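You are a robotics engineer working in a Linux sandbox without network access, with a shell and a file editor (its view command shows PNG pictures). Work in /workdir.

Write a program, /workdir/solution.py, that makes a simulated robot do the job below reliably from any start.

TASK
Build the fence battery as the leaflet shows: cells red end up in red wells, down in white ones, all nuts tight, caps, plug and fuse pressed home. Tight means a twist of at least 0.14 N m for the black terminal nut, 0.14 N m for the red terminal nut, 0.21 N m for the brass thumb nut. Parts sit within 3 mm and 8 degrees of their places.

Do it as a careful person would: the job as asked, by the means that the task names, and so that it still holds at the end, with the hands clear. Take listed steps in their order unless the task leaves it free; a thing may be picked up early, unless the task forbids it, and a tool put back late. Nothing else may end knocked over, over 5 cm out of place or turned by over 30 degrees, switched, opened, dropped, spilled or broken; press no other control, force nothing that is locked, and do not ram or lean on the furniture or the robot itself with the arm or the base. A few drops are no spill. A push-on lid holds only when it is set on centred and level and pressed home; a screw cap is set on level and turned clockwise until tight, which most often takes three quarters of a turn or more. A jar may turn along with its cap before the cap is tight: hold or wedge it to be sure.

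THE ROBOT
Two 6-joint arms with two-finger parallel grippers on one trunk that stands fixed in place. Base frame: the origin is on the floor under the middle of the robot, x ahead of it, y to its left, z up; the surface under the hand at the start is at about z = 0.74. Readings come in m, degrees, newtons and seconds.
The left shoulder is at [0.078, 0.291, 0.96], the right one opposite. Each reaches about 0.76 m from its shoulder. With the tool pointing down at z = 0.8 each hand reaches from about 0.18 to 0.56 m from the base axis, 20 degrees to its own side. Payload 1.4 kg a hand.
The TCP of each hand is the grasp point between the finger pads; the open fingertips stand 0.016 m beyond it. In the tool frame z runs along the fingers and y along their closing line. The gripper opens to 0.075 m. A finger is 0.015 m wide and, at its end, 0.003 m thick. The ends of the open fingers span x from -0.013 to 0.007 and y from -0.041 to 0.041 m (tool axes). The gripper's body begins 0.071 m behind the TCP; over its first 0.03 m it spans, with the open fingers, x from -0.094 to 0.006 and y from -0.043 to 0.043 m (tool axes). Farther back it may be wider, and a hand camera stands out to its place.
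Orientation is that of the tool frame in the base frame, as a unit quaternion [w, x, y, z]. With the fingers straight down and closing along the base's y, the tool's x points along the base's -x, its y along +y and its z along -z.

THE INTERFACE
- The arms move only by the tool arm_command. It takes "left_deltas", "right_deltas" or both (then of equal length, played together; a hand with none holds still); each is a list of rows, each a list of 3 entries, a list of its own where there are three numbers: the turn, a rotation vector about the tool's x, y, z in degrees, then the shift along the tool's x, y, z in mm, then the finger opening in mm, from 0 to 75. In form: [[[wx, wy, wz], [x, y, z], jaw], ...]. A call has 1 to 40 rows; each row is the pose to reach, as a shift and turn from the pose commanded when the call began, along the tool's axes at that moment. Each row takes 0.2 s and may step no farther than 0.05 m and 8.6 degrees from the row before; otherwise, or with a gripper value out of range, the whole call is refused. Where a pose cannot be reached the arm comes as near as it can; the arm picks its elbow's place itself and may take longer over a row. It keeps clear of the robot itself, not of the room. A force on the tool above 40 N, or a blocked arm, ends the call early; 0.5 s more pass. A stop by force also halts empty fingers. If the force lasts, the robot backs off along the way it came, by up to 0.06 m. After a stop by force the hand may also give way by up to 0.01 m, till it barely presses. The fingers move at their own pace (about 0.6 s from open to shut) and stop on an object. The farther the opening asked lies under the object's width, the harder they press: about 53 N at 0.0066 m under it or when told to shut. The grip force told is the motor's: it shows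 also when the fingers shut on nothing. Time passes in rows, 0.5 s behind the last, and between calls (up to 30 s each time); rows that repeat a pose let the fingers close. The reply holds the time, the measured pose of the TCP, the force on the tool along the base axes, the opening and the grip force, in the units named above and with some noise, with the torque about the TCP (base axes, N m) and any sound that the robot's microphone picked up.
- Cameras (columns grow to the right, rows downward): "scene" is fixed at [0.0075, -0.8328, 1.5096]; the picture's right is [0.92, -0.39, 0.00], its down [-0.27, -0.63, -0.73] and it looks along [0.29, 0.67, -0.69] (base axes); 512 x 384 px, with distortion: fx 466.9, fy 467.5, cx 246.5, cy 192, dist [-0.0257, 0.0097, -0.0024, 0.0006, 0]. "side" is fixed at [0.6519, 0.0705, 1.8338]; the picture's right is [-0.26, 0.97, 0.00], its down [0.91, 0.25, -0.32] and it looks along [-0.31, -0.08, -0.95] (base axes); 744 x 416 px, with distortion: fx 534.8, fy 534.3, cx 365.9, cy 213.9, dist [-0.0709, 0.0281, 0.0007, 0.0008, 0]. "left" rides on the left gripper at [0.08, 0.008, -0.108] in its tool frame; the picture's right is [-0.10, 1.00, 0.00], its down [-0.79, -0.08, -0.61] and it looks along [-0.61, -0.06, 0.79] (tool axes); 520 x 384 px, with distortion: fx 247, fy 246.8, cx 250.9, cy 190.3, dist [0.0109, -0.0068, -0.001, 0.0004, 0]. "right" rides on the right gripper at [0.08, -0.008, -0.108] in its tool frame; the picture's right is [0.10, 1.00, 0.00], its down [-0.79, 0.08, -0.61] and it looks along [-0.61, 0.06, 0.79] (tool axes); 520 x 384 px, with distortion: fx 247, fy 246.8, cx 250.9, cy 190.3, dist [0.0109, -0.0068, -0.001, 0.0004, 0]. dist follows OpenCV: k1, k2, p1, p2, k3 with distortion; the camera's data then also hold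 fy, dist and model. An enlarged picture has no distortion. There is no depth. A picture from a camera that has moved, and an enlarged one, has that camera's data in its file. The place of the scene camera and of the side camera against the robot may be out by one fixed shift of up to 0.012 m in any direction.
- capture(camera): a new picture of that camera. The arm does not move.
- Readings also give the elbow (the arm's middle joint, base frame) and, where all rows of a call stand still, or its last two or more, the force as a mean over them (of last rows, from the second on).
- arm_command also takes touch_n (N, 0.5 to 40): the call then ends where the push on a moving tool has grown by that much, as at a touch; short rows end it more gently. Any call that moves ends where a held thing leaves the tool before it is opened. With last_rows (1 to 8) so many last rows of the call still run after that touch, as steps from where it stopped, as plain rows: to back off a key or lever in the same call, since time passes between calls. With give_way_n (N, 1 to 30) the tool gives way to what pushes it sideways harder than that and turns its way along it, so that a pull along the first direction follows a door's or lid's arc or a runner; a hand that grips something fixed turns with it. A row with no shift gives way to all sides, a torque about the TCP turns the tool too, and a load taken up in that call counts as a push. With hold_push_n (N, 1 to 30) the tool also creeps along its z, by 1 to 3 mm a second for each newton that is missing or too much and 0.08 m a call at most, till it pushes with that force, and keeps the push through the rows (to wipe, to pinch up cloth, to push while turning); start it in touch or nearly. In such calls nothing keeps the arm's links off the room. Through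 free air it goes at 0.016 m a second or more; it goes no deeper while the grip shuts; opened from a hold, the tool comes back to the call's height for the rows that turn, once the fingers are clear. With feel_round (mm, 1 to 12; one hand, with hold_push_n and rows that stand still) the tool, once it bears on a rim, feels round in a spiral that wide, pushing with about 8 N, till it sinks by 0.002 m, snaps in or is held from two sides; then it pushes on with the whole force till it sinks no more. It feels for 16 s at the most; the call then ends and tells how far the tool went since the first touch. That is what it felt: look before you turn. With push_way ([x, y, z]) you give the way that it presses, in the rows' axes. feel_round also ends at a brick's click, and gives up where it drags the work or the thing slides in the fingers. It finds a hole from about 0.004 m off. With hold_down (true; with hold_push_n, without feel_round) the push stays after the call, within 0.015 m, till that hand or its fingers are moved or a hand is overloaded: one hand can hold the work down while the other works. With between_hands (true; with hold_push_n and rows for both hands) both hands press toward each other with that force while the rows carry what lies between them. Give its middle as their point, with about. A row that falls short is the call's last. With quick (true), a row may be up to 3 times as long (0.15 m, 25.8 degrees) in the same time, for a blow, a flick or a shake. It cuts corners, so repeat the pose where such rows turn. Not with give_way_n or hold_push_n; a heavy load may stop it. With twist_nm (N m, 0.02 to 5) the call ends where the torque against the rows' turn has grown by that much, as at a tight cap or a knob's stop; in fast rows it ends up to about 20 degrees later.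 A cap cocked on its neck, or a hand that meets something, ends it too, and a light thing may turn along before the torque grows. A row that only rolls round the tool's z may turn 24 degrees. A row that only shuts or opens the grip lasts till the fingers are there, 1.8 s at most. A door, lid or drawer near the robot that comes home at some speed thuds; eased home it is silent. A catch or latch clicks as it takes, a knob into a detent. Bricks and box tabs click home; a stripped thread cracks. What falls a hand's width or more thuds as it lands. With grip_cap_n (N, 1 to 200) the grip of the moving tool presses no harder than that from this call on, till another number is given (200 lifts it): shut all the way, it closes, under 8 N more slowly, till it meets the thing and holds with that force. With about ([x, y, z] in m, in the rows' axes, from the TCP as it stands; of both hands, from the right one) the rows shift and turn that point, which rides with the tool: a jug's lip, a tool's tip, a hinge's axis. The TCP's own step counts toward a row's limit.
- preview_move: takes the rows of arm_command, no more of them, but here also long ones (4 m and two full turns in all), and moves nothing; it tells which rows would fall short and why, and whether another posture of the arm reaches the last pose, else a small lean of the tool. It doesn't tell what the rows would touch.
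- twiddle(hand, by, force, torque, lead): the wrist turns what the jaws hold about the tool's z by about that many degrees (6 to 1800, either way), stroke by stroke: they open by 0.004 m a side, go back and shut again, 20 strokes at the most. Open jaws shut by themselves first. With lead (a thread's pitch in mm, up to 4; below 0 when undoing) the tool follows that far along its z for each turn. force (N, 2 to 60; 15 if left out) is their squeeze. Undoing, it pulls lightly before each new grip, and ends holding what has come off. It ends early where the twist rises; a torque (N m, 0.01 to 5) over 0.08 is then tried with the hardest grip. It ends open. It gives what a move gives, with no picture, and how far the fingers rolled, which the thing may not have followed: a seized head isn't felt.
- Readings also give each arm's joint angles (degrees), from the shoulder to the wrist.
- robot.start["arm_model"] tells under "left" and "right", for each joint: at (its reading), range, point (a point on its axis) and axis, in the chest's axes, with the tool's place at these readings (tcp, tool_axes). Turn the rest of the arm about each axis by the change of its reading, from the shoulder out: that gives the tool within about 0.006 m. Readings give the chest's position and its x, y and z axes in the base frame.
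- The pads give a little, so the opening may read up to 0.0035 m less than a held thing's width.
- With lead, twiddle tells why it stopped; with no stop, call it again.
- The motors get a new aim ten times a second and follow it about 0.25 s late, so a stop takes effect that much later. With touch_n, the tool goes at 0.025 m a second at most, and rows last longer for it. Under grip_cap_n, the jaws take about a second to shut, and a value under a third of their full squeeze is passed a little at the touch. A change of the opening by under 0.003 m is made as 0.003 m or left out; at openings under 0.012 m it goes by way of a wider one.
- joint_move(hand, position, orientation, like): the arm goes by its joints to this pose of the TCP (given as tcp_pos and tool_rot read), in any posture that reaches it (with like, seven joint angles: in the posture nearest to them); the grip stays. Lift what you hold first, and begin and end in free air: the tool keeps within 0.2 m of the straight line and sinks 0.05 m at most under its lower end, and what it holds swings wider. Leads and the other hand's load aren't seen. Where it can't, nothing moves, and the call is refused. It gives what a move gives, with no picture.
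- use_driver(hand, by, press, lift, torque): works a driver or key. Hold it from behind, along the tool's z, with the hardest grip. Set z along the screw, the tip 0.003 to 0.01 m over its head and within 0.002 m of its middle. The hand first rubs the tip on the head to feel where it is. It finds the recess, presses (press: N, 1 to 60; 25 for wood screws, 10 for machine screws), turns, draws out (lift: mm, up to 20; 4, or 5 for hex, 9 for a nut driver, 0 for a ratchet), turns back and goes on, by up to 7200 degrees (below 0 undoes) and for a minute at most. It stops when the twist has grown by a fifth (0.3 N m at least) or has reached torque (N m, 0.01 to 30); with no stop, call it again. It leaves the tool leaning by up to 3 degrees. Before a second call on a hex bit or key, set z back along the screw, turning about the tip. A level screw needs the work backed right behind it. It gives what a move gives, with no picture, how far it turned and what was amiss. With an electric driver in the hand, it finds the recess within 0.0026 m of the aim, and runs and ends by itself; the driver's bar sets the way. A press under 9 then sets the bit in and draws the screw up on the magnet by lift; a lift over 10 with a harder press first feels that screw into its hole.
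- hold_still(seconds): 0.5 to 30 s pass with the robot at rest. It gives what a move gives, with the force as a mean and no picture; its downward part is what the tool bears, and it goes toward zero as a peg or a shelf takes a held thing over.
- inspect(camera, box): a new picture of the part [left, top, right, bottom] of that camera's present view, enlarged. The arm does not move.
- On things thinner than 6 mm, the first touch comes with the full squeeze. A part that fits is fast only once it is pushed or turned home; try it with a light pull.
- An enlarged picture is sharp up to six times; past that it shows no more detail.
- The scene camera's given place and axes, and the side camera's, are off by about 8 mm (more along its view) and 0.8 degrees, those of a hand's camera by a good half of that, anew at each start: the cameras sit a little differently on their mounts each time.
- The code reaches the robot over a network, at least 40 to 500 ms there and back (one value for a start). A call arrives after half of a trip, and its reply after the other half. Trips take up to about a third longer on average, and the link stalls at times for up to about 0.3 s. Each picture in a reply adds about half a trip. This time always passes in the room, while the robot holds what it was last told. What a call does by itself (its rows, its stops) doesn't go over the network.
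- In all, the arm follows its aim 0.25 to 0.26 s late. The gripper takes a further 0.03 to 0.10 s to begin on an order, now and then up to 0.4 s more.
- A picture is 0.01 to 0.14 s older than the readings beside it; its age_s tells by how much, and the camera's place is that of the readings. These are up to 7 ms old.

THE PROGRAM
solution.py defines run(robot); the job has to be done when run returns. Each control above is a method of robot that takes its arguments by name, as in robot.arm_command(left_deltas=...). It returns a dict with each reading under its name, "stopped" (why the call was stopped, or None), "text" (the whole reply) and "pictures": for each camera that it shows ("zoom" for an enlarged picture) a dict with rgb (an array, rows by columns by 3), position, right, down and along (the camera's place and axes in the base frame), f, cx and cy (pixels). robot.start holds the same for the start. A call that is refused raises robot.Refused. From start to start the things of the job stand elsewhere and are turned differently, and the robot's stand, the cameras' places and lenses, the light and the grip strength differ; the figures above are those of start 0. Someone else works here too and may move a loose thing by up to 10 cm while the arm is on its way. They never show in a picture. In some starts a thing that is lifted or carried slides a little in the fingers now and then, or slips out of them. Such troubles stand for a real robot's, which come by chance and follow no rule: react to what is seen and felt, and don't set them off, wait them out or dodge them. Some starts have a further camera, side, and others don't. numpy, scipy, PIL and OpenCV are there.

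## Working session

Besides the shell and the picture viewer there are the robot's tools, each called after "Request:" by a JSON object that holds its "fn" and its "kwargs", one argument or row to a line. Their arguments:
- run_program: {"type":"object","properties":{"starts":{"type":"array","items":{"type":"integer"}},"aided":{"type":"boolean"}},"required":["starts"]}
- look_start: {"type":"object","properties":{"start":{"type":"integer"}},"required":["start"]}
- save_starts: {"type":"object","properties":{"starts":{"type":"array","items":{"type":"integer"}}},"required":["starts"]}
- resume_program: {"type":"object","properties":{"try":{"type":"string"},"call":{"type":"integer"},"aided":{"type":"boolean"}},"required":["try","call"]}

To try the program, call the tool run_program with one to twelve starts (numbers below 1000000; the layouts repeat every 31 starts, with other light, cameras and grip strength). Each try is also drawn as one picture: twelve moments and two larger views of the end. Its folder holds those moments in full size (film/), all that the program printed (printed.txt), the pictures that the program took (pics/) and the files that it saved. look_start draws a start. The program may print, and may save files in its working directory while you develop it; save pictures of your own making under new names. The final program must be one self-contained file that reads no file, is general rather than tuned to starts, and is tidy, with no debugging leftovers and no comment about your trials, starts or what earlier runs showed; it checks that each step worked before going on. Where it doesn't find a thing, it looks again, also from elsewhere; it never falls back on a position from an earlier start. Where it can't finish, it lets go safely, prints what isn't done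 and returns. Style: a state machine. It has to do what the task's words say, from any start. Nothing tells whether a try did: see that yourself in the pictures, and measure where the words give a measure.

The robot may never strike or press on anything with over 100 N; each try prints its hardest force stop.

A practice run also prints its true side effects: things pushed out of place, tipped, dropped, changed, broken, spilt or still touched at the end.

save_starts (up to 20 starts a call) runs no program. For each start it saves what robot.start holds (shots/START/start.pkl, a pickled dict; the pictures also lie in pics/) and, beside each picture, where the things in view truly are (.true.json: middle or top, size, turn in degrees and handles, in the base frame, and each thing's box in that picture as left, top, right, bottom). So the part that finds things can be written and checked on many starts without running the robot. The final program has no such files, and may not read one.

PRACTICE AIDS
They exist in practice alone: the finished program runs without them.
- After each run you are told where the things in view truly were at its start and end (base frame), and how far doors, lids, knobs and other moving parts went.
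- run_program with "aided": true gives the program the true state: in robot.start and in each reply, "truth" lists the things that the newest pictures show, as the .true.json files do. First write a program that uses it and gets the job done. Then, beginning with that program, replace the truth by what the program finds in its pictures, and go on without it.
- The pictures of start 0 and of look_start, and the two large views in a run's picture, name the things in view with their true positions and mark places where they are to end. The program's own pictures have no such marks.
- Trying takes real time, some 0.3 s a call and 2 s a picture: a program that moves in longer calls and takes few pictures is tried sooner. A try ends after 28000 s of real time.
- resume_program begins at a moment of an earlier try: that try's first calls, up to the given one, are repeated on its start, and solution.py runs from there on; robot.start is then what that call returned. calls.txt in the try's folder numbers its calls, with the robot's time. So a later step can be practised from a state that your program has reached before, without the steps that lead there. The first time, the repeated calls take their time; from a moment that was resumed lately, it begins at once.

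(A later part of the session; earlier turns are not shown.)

View /workdir/runs/033_start0/film.png

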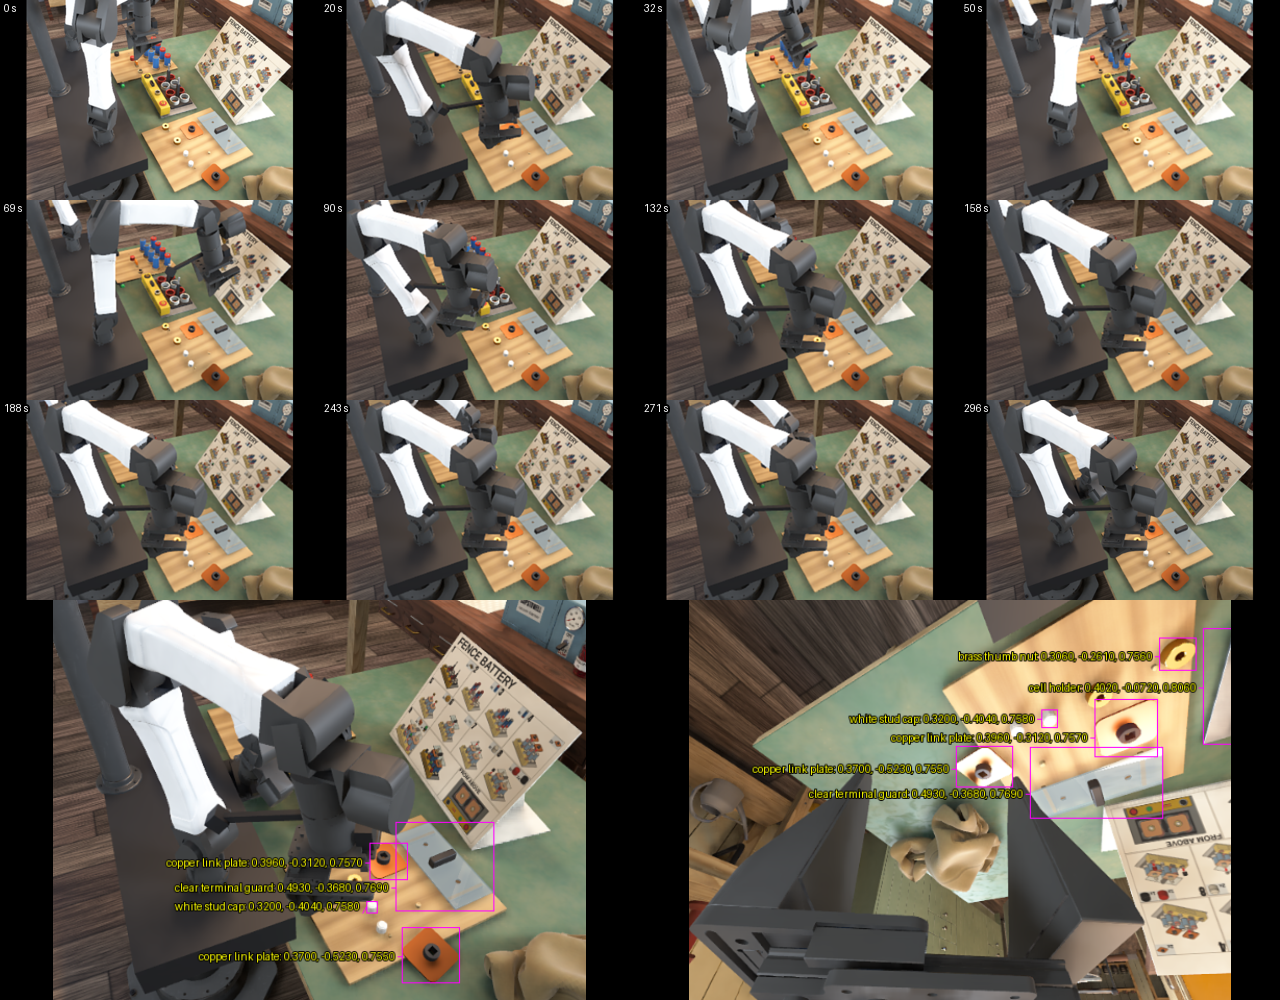

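```bash
cd /workdir && wc -l src/*.py && cat solution.py && cat src/a_geom.py src/b_models.py
```

```text
  283 src/a_geom.py
  140 src/b_models.py
  193 src/c_vision.py
  341 src/d_arm.py
   86 src/e_find.py
  273 src/g_bench.py
  173 src/h_plan.py
  275 src/i_work.py
  177 src/j_job.py
 1941 total
import sys; sys.path[:0]=['/workdir/dev']
from rec import *
def run(robot):
    b=Bench(robot); arm=b.left if START==0 else b.right; rng=np.random.default_rng(START); out=[]
    b.take_turn(arm); b.travel(arm,frame([.33,arm.sign*.15,.9],pointing(0,10*DEG)))
    T0=arm.chain.forward(arm.aim)[0]
    while len(out)<900:
        p=np.array([rng.uniform(.14,.36),arm.sign*rng.uniform(-.25,.6),rng.uniform(.755,.9)])
        T=frame(p,pointing(arm.bearing(p)+rng.uniform(-115,115)*DEG,rng.uniform(-15,45)*DEG))
        q,spare=arm.solve(T)
        if spare<0: continue
        s=inv(T0)@arm.chain.forward(q)[0]
        r=robot.preview_move(**{arm.side+'_deltas':[[(rotvec(s[:3,:3])/DEG).tolist(),(s[:3,3]/MM).tolist(),50]]})
        out.append((q,r['text']))
    pickle.dump(out,open('probe.pkl','wb'))
from contextlib import suppress
from copy import copy
from itertools import product

import cv2
import numpy as np
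from numpy.linalg import inv, norm
from scipy.spatial import ConvexHull
from scipy.spatial.transform import Rotation

MM = 1e-3
DEG = np.pi / 180
UP = np.array([0., 0., 1.])
CROSS = np.array([np.cross(np.eye(3), axis).ravel() for axis in np.eye(3)])
DOWNWARD = np.diag([-1., 1., -1.])
TABLE_Z = 0.740
TRAY_Z = 0.749


class Trouble(Exception):
    """A step did not work."""


# ---------------------------------------------------------------- rigid motions

def skew(v):
    v = np.asarray(v, float)
    return (v @ CROSS).reshape(v.shape + (3,))


def turn(v):
    """Rotation matrices of rotation vectors."""
    k = skew(v)
    angle = np.sqrt((k * k).sum((-1, -2), keepdims=True) / 2) + 1e-12
    return np.eye(3) + np.sin(angle) / angle * k + (1 - np.cos(angle)) / angle ** 2 * k @ k


def about(axis, angle):
    """Rotation matrices about x, y or z (0, 1 or 2)."""
    return turn(np.multiply.outer(angle, np.eye(3)[axis]))


def rotvec(rot):
    return Rotation.from_matrix(rot).as_rotvec()


def frame(pos=(0, 0, 0), rot=np.eye(3)):
    m = np.zeros(np.broadcast_shapes(np.shape(pos)[:-1], rot.shape[:-2]) + (4, 4))
    m[..., :3, :3], m[..., :3, 3], m[..., 3, 3] = rot, pos, 1
    return m


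def level(pos, yaw=0.):
    return frame(pos, about(2, yaw))


def apply(m, points):
    """Points given in the frame m, or in each of several frames, in outer coordinates."""
    return np.asarray(points) @ m[..., :3, :3].swapaxes(-1, -2) + (m[:3, 3] if m.ndim == 2 else m[..., None, :3, 3])


def screw(x):
    return frame(x[:3], turn(x[3:]))


def gap(a, b):
    """Shift and turn from frame a to frame b, along the outer axes."""
    return np.concatenate([b[..., :3, 3] - a[..., :3, 3], rotvec(b[..., :3, :3] @ a[..., :3, :3].swapaxes(-1, -2))], -1)


def moved(m, x):
    """Frame m shifted (and, with six numbers, turned about its origin) along the outer axes."""
    x = np.asarray(x, float)
    return frame(m[..., :3, 3] + x[..., :3], turn(x[..., 3:]) @ m[..., :3, :3] if x.shape[-1] > 3 else m[..., :3, :3])


def raised(m, height):
    return moved(m, np.multiply.outer(height, UP))


def yaw_of(m):
    return np.arctan2(m[..., 1, 0], m[..., 0, 0])


def lean_of(m):
    return np.arccos(np.clip(m[2, 2], -1, 1))


def wrap(angle, period=2 * np.pi):
    return (angle + period / 2) % period - period / 2


def unit(v):
    return v / (norm(v, axis=-1, keepdims=True) + 1e-12)


def pointing(yaw, tilt):
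    """Tool axes: fingers down, tilted ahead along the heading yaw, closing line level."""
    return about(2, yaw) @ about(1, -tilt) @ DOWNWARD


# ---------------------------------------------------------------- solids and ray casting

COLOURS = dict(
    yellow=(225, 195, 50), red=(200, 50, 45), white=(215, 210, 205), black=(55, 52, 52),
    steel=(160, 155, 155), blue=(55, 105, 180), brass=(190, 135, 35), copper=(190, 105, 50),
    green=(40, 170, 75), orange=(240, 125, 35), wood=(235, 180, 120), table=(115, 135, 100),
    glass=(195, 200, 205), finger=(45, 45, 47))
LOOKS = dict(
    blue=lambda r, g, b: (b > 1.25 * r) & (b > 1.05 * g),
    red=lambda r, g, b: (r > 1.4 * g) & (g < 1.25 * b + 12),
    orange=lambda r, g, b: (r > 1.35 * g) & (g > 1.25 * b),
    green=lambda r, g, b: (g > 1.6 * r) & (g > 1.15 * b),
    black=lambda r, g, b: (g < 125) & (np.maximum(r, g) - b < .45 * g + 14) & (b < 1.2 * r + 10),
    white=lambda r, g, b: (b > .68 * r) & (b > .86 * g) & (r > .94 * g) & (g > 70),
    brass=lambda r, g, b: ((b < .6 * g) & (r > g) & (r < 2.1 * g)) | (g > 235),
    copper=lambda r, g, b: ((r > 1.25 * g) & (g > 1.1 * b)) | (r > 245),
    steel=lambda r, g, b: (r < 1.35 * b + 10) & (b < 1.2 * r + 5),
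    table=lambda r, g, b: (g > .93 * r) & (g > 1.05 * b))


class Prism:
    """An upright cylinder (size: radius), cone (top: upper radius) or box (size: two half widths), in mm.

    edges names the outlines that show in pictures: top, bottom, sides, hole."""

    def __init__(self, size, z0, z1, colour, at=(0, 0), hole=0, edges='ts', top=None):
        self.size, self.hole, self.at = (np.array(v, float) * MM for v in (size, hole, at))
        self.round = self.size.ndim == 0
        self.z0, self.z1, self.colour, self.edges = z0 * MM, z1 * MM, colour, edges
        self.top = self.size if top is None else np.array(top * MM)
        self.taper = 0. if top is None else (top - size) / (z1 - z0)

    @staticmethod
    def _between(start, way, low, high):
        way = np.where(np.abs(way) < 1e-9, 1e-9, way)
        a, b = (low - start) / way, (high - start) / way
        return np.minimum(a, b), np.maximum(a, b)

    def _walls(self, eye, rays, size, taper=0.):
        q = eye[:2] - self.at
        if size.ndim:
            a, b = self._between(q, rays[:, :2], -size, size)
            return a.max(1), b.min(1)
        radius, growth = size + taper * (eye[2] - self.z0), taper * rays[:, 2]
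        a, b = (rays[:, :2] ** 2).sum(1) - growth ** 2 + 1e-12, rays[:, :2] @ q - radius * growth
        disc = b * b - a * (q @ q - radius ** 2)
        root = np.sqrt(np.maximum(disc, 0))
        enter = np.where((a < 0) & (growth < 0), -np.inf, (-b - root) / a)
        return np.where(disc > 0, enter, np.inf), np.where((a < 0) & (growth > 0), np.inf, (root - b) / a)

    def hit(self, eye, rays):
        """Where the rays enter and leave, and how bright the face is that they meet."""
        a, b = self._walls(eye, rays, self.size, self.taper)
        za, zb = self._between(eye[2], rays[:, 2], self.z0, self.z1)
        enter, shade = np.maximum(a, za), np.where((za > a) | (self.taper < -.9 and self.z1 - self.z0 > 1.5 * MM), 1., .75)
        if self.hole.any():
            h0, h1 = self._walls(eye, rays, self.hole)
            inside = (h0 <= enter) & (enter < h1)
            enter, shade = np.where(inside, h1, enter), np.where(inside, .45, shade)
        return enter, np.minimum(b, zb), shade

    def _loop(self, size, z, step):
        if not size.ndim:
            a = np.linspace(0, 2 * np.pi, max(12, int(2 * np.pi * size / step)), endpoint=False)
            ring = self.at + size * np.c_[np.cos(a), np.sin(a)]
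            return [(np.c_[ring, np.full(len(a), z)], np.c_[-np.sin(a), np.cos(a), 0 * a])]
        c = self.at + size * np.array([[1, 1], [-1, 1], [-1, -1], [1, -1], [1, 1]])
        return [segment([*p, z], [*q, z], step) for p, q in zip(c, c[1:])]

    def outline(self, eye, step):
        parts = []
        for key, size, z in (('t', self.top, self.z1), ('b', self.size, self.z0), ('h', self.hole, self.z1)):
            if key in self.edges:
                parts += self._loop(size, z, step)
        if 's' in self.edges:
            q, radius, ways = eye[:2] - self.at, self.size + self.taper * (eye[2] - self.z0), []
            if not self.round:
                ways = np.array([[1, 1], [-1, 1], [-1, -1], [1, -1]])
            elif norm(q) > 1.1 * abs(radius):
                a = np.arctan2(q[1], q[0]) + np.array([1, -1]) * np.arccos(radius / norm(q))
                ways = np.c_[np.cos(a), np.sin(a)]
            parts += [segment([*self.at + self.size * w, self.z0], [*self.at + self.top * w, self.z1], step) for w in ways]
        return parts

    def corners(self):
        a = np.arange(16) * np.pi / 8
        ways = np.c_[np.cos(a), np.sin(a)] if self.round else np.array([[1, 1], [-1, 1], [-1, -1], [1, -1]])
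        return np.vstack([np.c_[self.at + size * ways, np.full(len(ways), z)] for size, z in ((self.size, self.z0), (self.top, self.z1))])


class Hull:
    """The convex solid round some corners (mm), with the lines of it that show in pictures."""

    def __init__(self, corners, colour, lines=()):
        self.points = np.array(corners) * MM
        self.planes = np.unique(ConvexHull(self.points).equations.round(7), axis=0)
        self.colour, self.lines = colour, np.array(lines, float) * MM

    def hit(self, eye, rays):
        slope = rays @ self.planes[:, :3].T
        slope = np.where(np.abs(slope) < 1e-9, 1e-9, slope)
        t = -(self.planes[:, :3] @ eye + self.planes[:, 3]) / slope
        return np.where(slope < 0, t, -np.inf).max(1), np.where(slope > 0, t, np.inf).min(1), np.ones(len(rays))

    def outline(self, eye, step):
        return [segment(a, b, step) for a, b in self.lines]

    def corners(self):
        return self.points


def segment(a, b, step):
    a, b = np.array(a), np.array(b)
    n = max(1, int(norm(b - a) / step))
    return a + np.outer((np.arange(n) + .5) / n, b - a), np.tile(unit(b - a), (n, 1))


class Shape:
    """Solids that make up one rigid thing."""

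    def __init__(self, *solids):
        self.solids = solids
        self.pieces = [solid.corners() for solid in solids]
        self.corners = np.vstack(self.pieces)
        self.middle = (self.corners.min(0) + self.corners.max(0)) / 2
        self.radius = norm(self.corners - self.middle, axis=1).max()

    def around(self, pose, margin):
        """Points round the thing at this pose, with a margin to all sides."""
        return (apply(pose, self.corners)[:, None] + circle(margin, 4)).reshape(-1, 3)


def cast(scene, eye, rays):
    """Distance, plain colour and name of the colour of what the rays meet first in a list of (pose, shape)."""
    depth, colour, paint = np.full(len(rays), np.inf), np.full((len(rays), 3), 110.), np.full(len(rays), '', object)
    for pose, shape in scene:
        start, ways = apply(inv(pose), eye), rays @ pose[:3, :3]
        ahead = shape.middle - start
        near = np.flatnonzero((ways @ ahead) ** 2 > ahead @ ahead - shape.radius ** 2)
        for solid in shape.solids if len(near) else ():
            enter, leave, shade = solid.hit(start, ways[near])
            first = (enter < leave) & (enter > 0) & (enter < depth[near])
            depth[near[first]], paint[near[first]] = enter[first], solid.colour
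            colour[near[first]] = np.outer(shade[first], COLOURS[solid.colour])
    return depth, colour, paint


def heights(scene, points):
    """The height of a scene at the spots of these points."""
    eye = points.mean(0) + 30 * UP
    rays = unit(points - eye)
    return eye[2] + cast(scene, eye, rays)[0] * rays[:, 2]


def circle(radius, count):
    angles = np.arange(count) * 2 * np.pi / count
    return radius * np.c_[np.cos(angles), np.sin(angles), 0 * angles]


class Relief:
    """The height of a scene at each spot, with the things made wider by each of several margins."""

    MARGINS = np.array([0, 1.5, 3, 5, 8, 12]) * MM
    CORNER, CELLS = np.array([-.1, -.8]), (1600, 1000)

    def __init__(self, scene):
        self.maps = np.zeros((len(self.MARGINS),) + self.CELLS, np.int16)
        pieces = [apply(pose, piece) for pose, shape in scene for piece in shape.pieces]
        for piece in sorted((p for p in pieces if p[:, 2].max() > TABLE_Z + MM), key=lambda p: p[:, 2].max()):
            outline = cv2.convexHull(np.int32((piece[:, :2] - self.CORNER) / MM * 16))
            top = round((piece[:, 2].max() - TABLE_Z) / MM)
            for heights, margin in zip(self.maps, self.MARGINS):
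                cv2.fillConvexPoly(heights, outline, top, shift=4)
                if margin:
                    cv2.polylines(heights, [outline], True, top, int(2 * margin / MM), shift=4)

    def room(self, points):
        """For each set of points the widest margin that they all keep; below zero if one lies inside a thing."""
        cell = np.clip(np.rint((points[..., :2] - self.CORNER) / MM).astype(int), 0, np.array(self.CELLS[::-1]) - 1)
        kept = (self.maps[:, cell[..., 1], cell[..., 0]] < (points[..., 2] - TABLE_Z) / MM).all(-1).sum(0)
        return np.r_[-MM, self.MARGINS][kept]


# ---------------------------------------------------------------- the things (mm)

WELLS = [((x, y), colour) for x in (50, 2) for y, colour in ((76, 'red'), (28, 'white'), (-28, 'red'), (-76, 'white'))]
POSTS = [(26, 52), (26, -52)]
TERMINALS = dict(black=(-62, 98.2), red=(-62, -98.2))
SOCKET, FUSE_SLOT = (-62, -34.1), (-62, 34.1)

HOLDER = Shape(
    Prism((85, 135), 0, 5, 'steel', edges='t'), Prism((52, 105), 5, 13.2, 'black', (26, 0), edges='t'),
    Prism((21.9, 124.5), 5, 48.2, 'yellow', (-62, 0)), Prism(12.5, 48, 62.2, 'steel', SOCKET, hole=8.1, edges='th'),
    Prism((5.9, 15.4), 48.8, 63, 'black', FUSE_SLOT, edges='tsb'),
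    *(Prism(20.9, 13.2, 34, colour, at, hole=16.1, edges='tsbh') for at, colour in WELLS),
    *(Prism((5.9, 5.9), 13.2, 91, 'black', at) for at in POSTS), *(Prism(4, 91, 130.3, 'steel', at) for at in POSTS),
    *(solid for colour, at in TERMINALS.items() for solid in (
        Prism(15.9, 48, 51.1, colour, at, edges='t'), Prism(9, 51, 54, 'brass', at, edges='t'),
        Prism(2.9, 54, 67.5, 'brass', at, edges=''))))
TABLE = (np.eye(4), Shape(Prism((3000, 3000), 700, TABLE_Z / MM, 'table', edges='')))
STAND = Shape(Prism((105, 400), 700, 925, 'black', (20, 0), edges=''))
BOARD = [[(x + z * .42, y, z) for x in (0, 3) for y in (212, -212) for z in (low, low + 50)] for low in range(0, 300, 50)]
LEAFLET = Shape(Hull(BOARD[0], 'white', [(BOARD[0][0], BOARD[0][2]), BOARD[0][:2], BOARD[0][2:4]]),
                *(Hull(slab, 'white') for slab in BOARD[1:]), Prism((100, 212), 0, 300, 'white', (226, 0), edges=''))
WOOD = (np.eye(4), Shape(Prism((3000, 3000), 700, TRAY_Z / MM, 'wood', edges='')))


def tray(half_width, *fittings):
    return Shape(Prism((166, half_width), 0, 9, 'wood', edges='tb'), *fittings)


ROW = (93, 31, -31, -93)
LEFT_TRAY = tray(136.5, *(Prism(21.3, 9, 22.5, 'wood', (x, y), hole=17.5, edges='tsh') for x in (55.5, 120.2) for y in ROW),
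                 Prism(12.9, 9, 22.3, 'wood', (-30, -93), hole=8.7, edges='tsh'), Prism((6, 16), 9, 22.3, 'wood', (-30, -31), edges=''),
                 *(Prism(2.2, 9, 14, 'wood', (-30, y), edges='') for y in ROW[:2]))
RIGHT_TRAY = tray(135, *(Prism((41, 3.5), 9, 17, 'wood', (115, y), edges='') for y in (75, -75)),
                  *(Prism(4, 9, 18, 'wood', (19.5, y), edges='') for y in (60, -60)),
                  *(Prism(3, 9, 15, 'wood', (-62, y), edges='') for y in ROW))


class Kind:
    """A kind of part, standing as it is fitted, with its foot at the origin.

    widths: its width between the fingers, for a round grip one number, else one for each quarter turn of the hand.
    holds: the heights above its foot to which the fingertips may come down, the best first.
    sides: how many ways round it fits; 0 for any.
    lies: if it can fall over, how far from its foot it is then gripped, and the height of its axis."""

    def __init__(self, name, shape, widths, holds, sides=0, weight=0., lies=None):
        self.name, self.shape, self.widths, self.holds = name, shape, widths, np.array(holds) * MM
        self.sides, self.weight, self.height = sides, weight, shape.corners[:, 2].max()
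        self.skin = np.vstack([shape.corners] + [p for solid in shape.solids for p, _ in solid.outline(UP, 6 * MM)])
        turns = np.arange(0, 360 / sides, 10) * DEG if sides else [0.]
        self.standing = [level([0, 0, 0], yaw) for yaw in turns]
        self.waist, self.fallen = None, []
        if lies:
            self.waist, axis = np.array(lies) * MM
            self.fallen = [level([0, 0, axis], yaw) @ frame([-self.height / 2, 0, 0], about(1, np.pi / 2))
                           for yaw in np.arange(0, 360, 15) * DEG]


def lathe(colour, *profile, hole=0):
    """The solids of a turned part, from pairs of radius and height."""
    return [Prism(r0, z0, z1, colour, hole=hole, top=r1, edges='tsb' if z0 == profile[0][1] else 'ts')
            for (r0, z0), (r1, z1) in zip(profile, profile[1:])]


def cell(name, low, high, split, disc):
    return Kind(name, Shape(Prism(16, .9, split, low, edges='sb'), *lathe(high, (16, split), (16, 68.5), (15, 69.5)),
                            Prism(disc, 0, 70, 'steel', edges='t')), 32, (50, 55, 59), weight=1.4, lies=(45, 16))


def terminal_nut(colour):
    return Kind(colour + ' terminal nut', Shape(*lathe(colour, (13.5, .4), (13.5, 14.5), (12.55, 19.1), (8.9, 21.25))),
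                27, (1.5, 5), lies=(9, 13.5))


CORNER = [(37.25, 28, 0), (36.5, 31.6, 0), (34.5, 34.5, 0), (31.6, 36.5, 0), (28, 37.25, 0)]
SHEET = np.array([np.vstack(apply(level(z * UP, np.arange(4) * np.pi / 2), CORNER)) for z in (0, 2)])
SHEET_EDGES = np.stack([SHEET, np.roll(SHEET, 1, 1)], 2).reshape(-1, 2, 3)

CELL_UP = cell('cell, red end up', 'blue', 'red', 57.9, 6.9)
CELL_DOWN = cell('cell, red end down', 'red', 'blue', 11.2, 13.9)
PLATE = Kind('link plate', Shape(Hull(np.vstack(SHEET), 'copper', SHEET_EDGES), Prism(13.05, 2, 16, 'black', hole=(6.25, 6.25), edges='tsbh')),
             26, (2.5, 4.5), 4, 1.2)
THUMB_NUT = Kind('brass thumb nut', Shape(*lathe('brass', (13.35, 0), (14, .55), (14, 13.42), (13.44, 14), hole=4.8)), 28, (1.5, 4), weight=.6, lies=(7, 14))
GUARD = Kind('guard', Shape(Prism((44, 100), 0, 4, 'glass', edges='t'), Prism((26, 7.5), 4, 24, 'black', edges='tsb'),
                            *(Prism(4.9, 0, 4.1, 'wood', (0, y), edges='t') for y in (52, -52))), (16, 52), (6,), 2, 1.)
CAP = Kind('white cap', Shape(*lathe('white', (9, 0), (9, 14.8), (6, 17.9))), 18, (2, 4), lies=(9, 9))
BLACK_NUT, RED_NUT = terminal_nut('black'), terminal_nut('red')
FUSE = Kind('fuse', Shape(Prism((4.1, 14), 12, 32, 'orange', edges='tsb'), *(Prism((.4, 3.8), 0, 12, 'glass', (0, y), edges='sb') for y in (6.7, -6.7))),
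            (28, 8.2), (15, 18), 2, lies=(22, 4.1))
PLUG = Kind('plug', Shape(*lathe('brass', (6.8, 0), (8, 1.4), (8, 12.5)), *lathe('black', (12, 12.5), (12, 23.9)),
                          *lathe('green', (11, 23.9), (9.95, 28.7), (7.05, 33.3), (2, 34.6))), 24, (14, 16), lies=(18, 12))
LEFT_KINDS, RIGHT_KINDS = (CELL_UP, CELL_DOWN, RED_NUT, BLACK_NUT, PLUG, FUSE), (GUARD, PLATE, THUMB_NUT, CAP)


class Part:
    """One loose part: where it is known to be, or how it sits in a hand."""

    def __init__(self, kind, pose=None):
        self.kind, self.pose, self.in_hand, self.fitted, self.last_seen = kind, pose, None, False, None


def fingers(opening, rim=0.):
    """The two fingers as their camera sees them, in the tool's frame; rim makes them that much thicker."""
    solids = []
    for side in (1, -1):
        def section(near, far, z_near, z_far, inner, outer, far_inner, far_outer):
            return [(x, side * (opening / 2 + y), z) for x, z, ys in
                    ((near + rim, z_near, (inner - rim, outer + rim)), (far - rim, z_far, (far_inner - rim, far_outer + rim))) for y in ys]
        tip = section(7, -5, 13 + 2 * rim, 13 + 2 * rim, -.4, 2.8, -.4, 2.8)
        knee = section(7, -28.3, -13, -13, .8, 7.5, .8, 7.5)
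        root = section(7, -49, -58, -36, 3.3, 26.2, 1.8, 7.5)
        solids += [Hull(tip + knee, 'finger', [(tip[1], knee[1]), (tip[2], knee[2]), (tip[0], tip[1])]),
                   Hull(knee + root, 'finger', [(knee[1], root[1]), (knee[2], root[2])])]
    return solids


def gripper_shadow(opening):
    """A shape that covers all that the gripper hides from its camera."""
    roots = [Prism((52, 26), -200, -52, 'finger', (-42, side * (opening / 2 + 24)), edges='') for side in (1, -1)]
    return Shape(*fingers(opening, 1.2), *roots, Prism((55, 50), -200, -62, 'finger', (-45, 0), edges=''))


def hand_points(opening):
    """Points on the skin of the gripper, its motor and its camera, in the tool's frame."""
    points = []
    for z in (16, 12, 7, 2, -4, -10, -16, -23, -30, -37, -44, -51, -57, -64):
        far = np.interp(-z, [-16, 36, 48, 57], [-5, -51, -70, -94])
        thick = np.interp(-z, [-16, 13, 57], [3, 7.5, 26])
        for x in np.linspace(far, 7, int((7 - far) / 7) + 2):
            outer = min(thick, 3 + .75 * (x - far) + max(0, -z - 30) * .6)
            across = np.linspace(0, outer, int(outer / 7) + 2) if x in (far, 7) else (0, outer)
            points += [(x, side * (opening / 2 + y), z) for y in across for side in (1, -1)]
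    points += [(x, y, -63 if abs(y) < opening / 2 else -68) for x in np.linspace(-94, 8, 15) for y in np.linspace(-44, 44, 13)]
    points += [(x, y, -90) for x in (-94, 8) for y in np.linspace(-44, 44, 13)]
    points += [(x, y, z) for x, z in ((68, -112), (80, -100), (92, -100), (106, -112), (106, -128)) for y in np.linspace(-23, 23, 7)]
    points += [(x, y, -116) for x in np.arange(-10, 70, 7) for y in (-10, 0, 10)]
    points += [(-44 + r * np.cos(a), r * np.sin(a), z) for r, z in ((32, -130), (42, -170), (55, -210)) for a in np.arange(20) * np.pi / 10]
    return np.array(points) * MM
```

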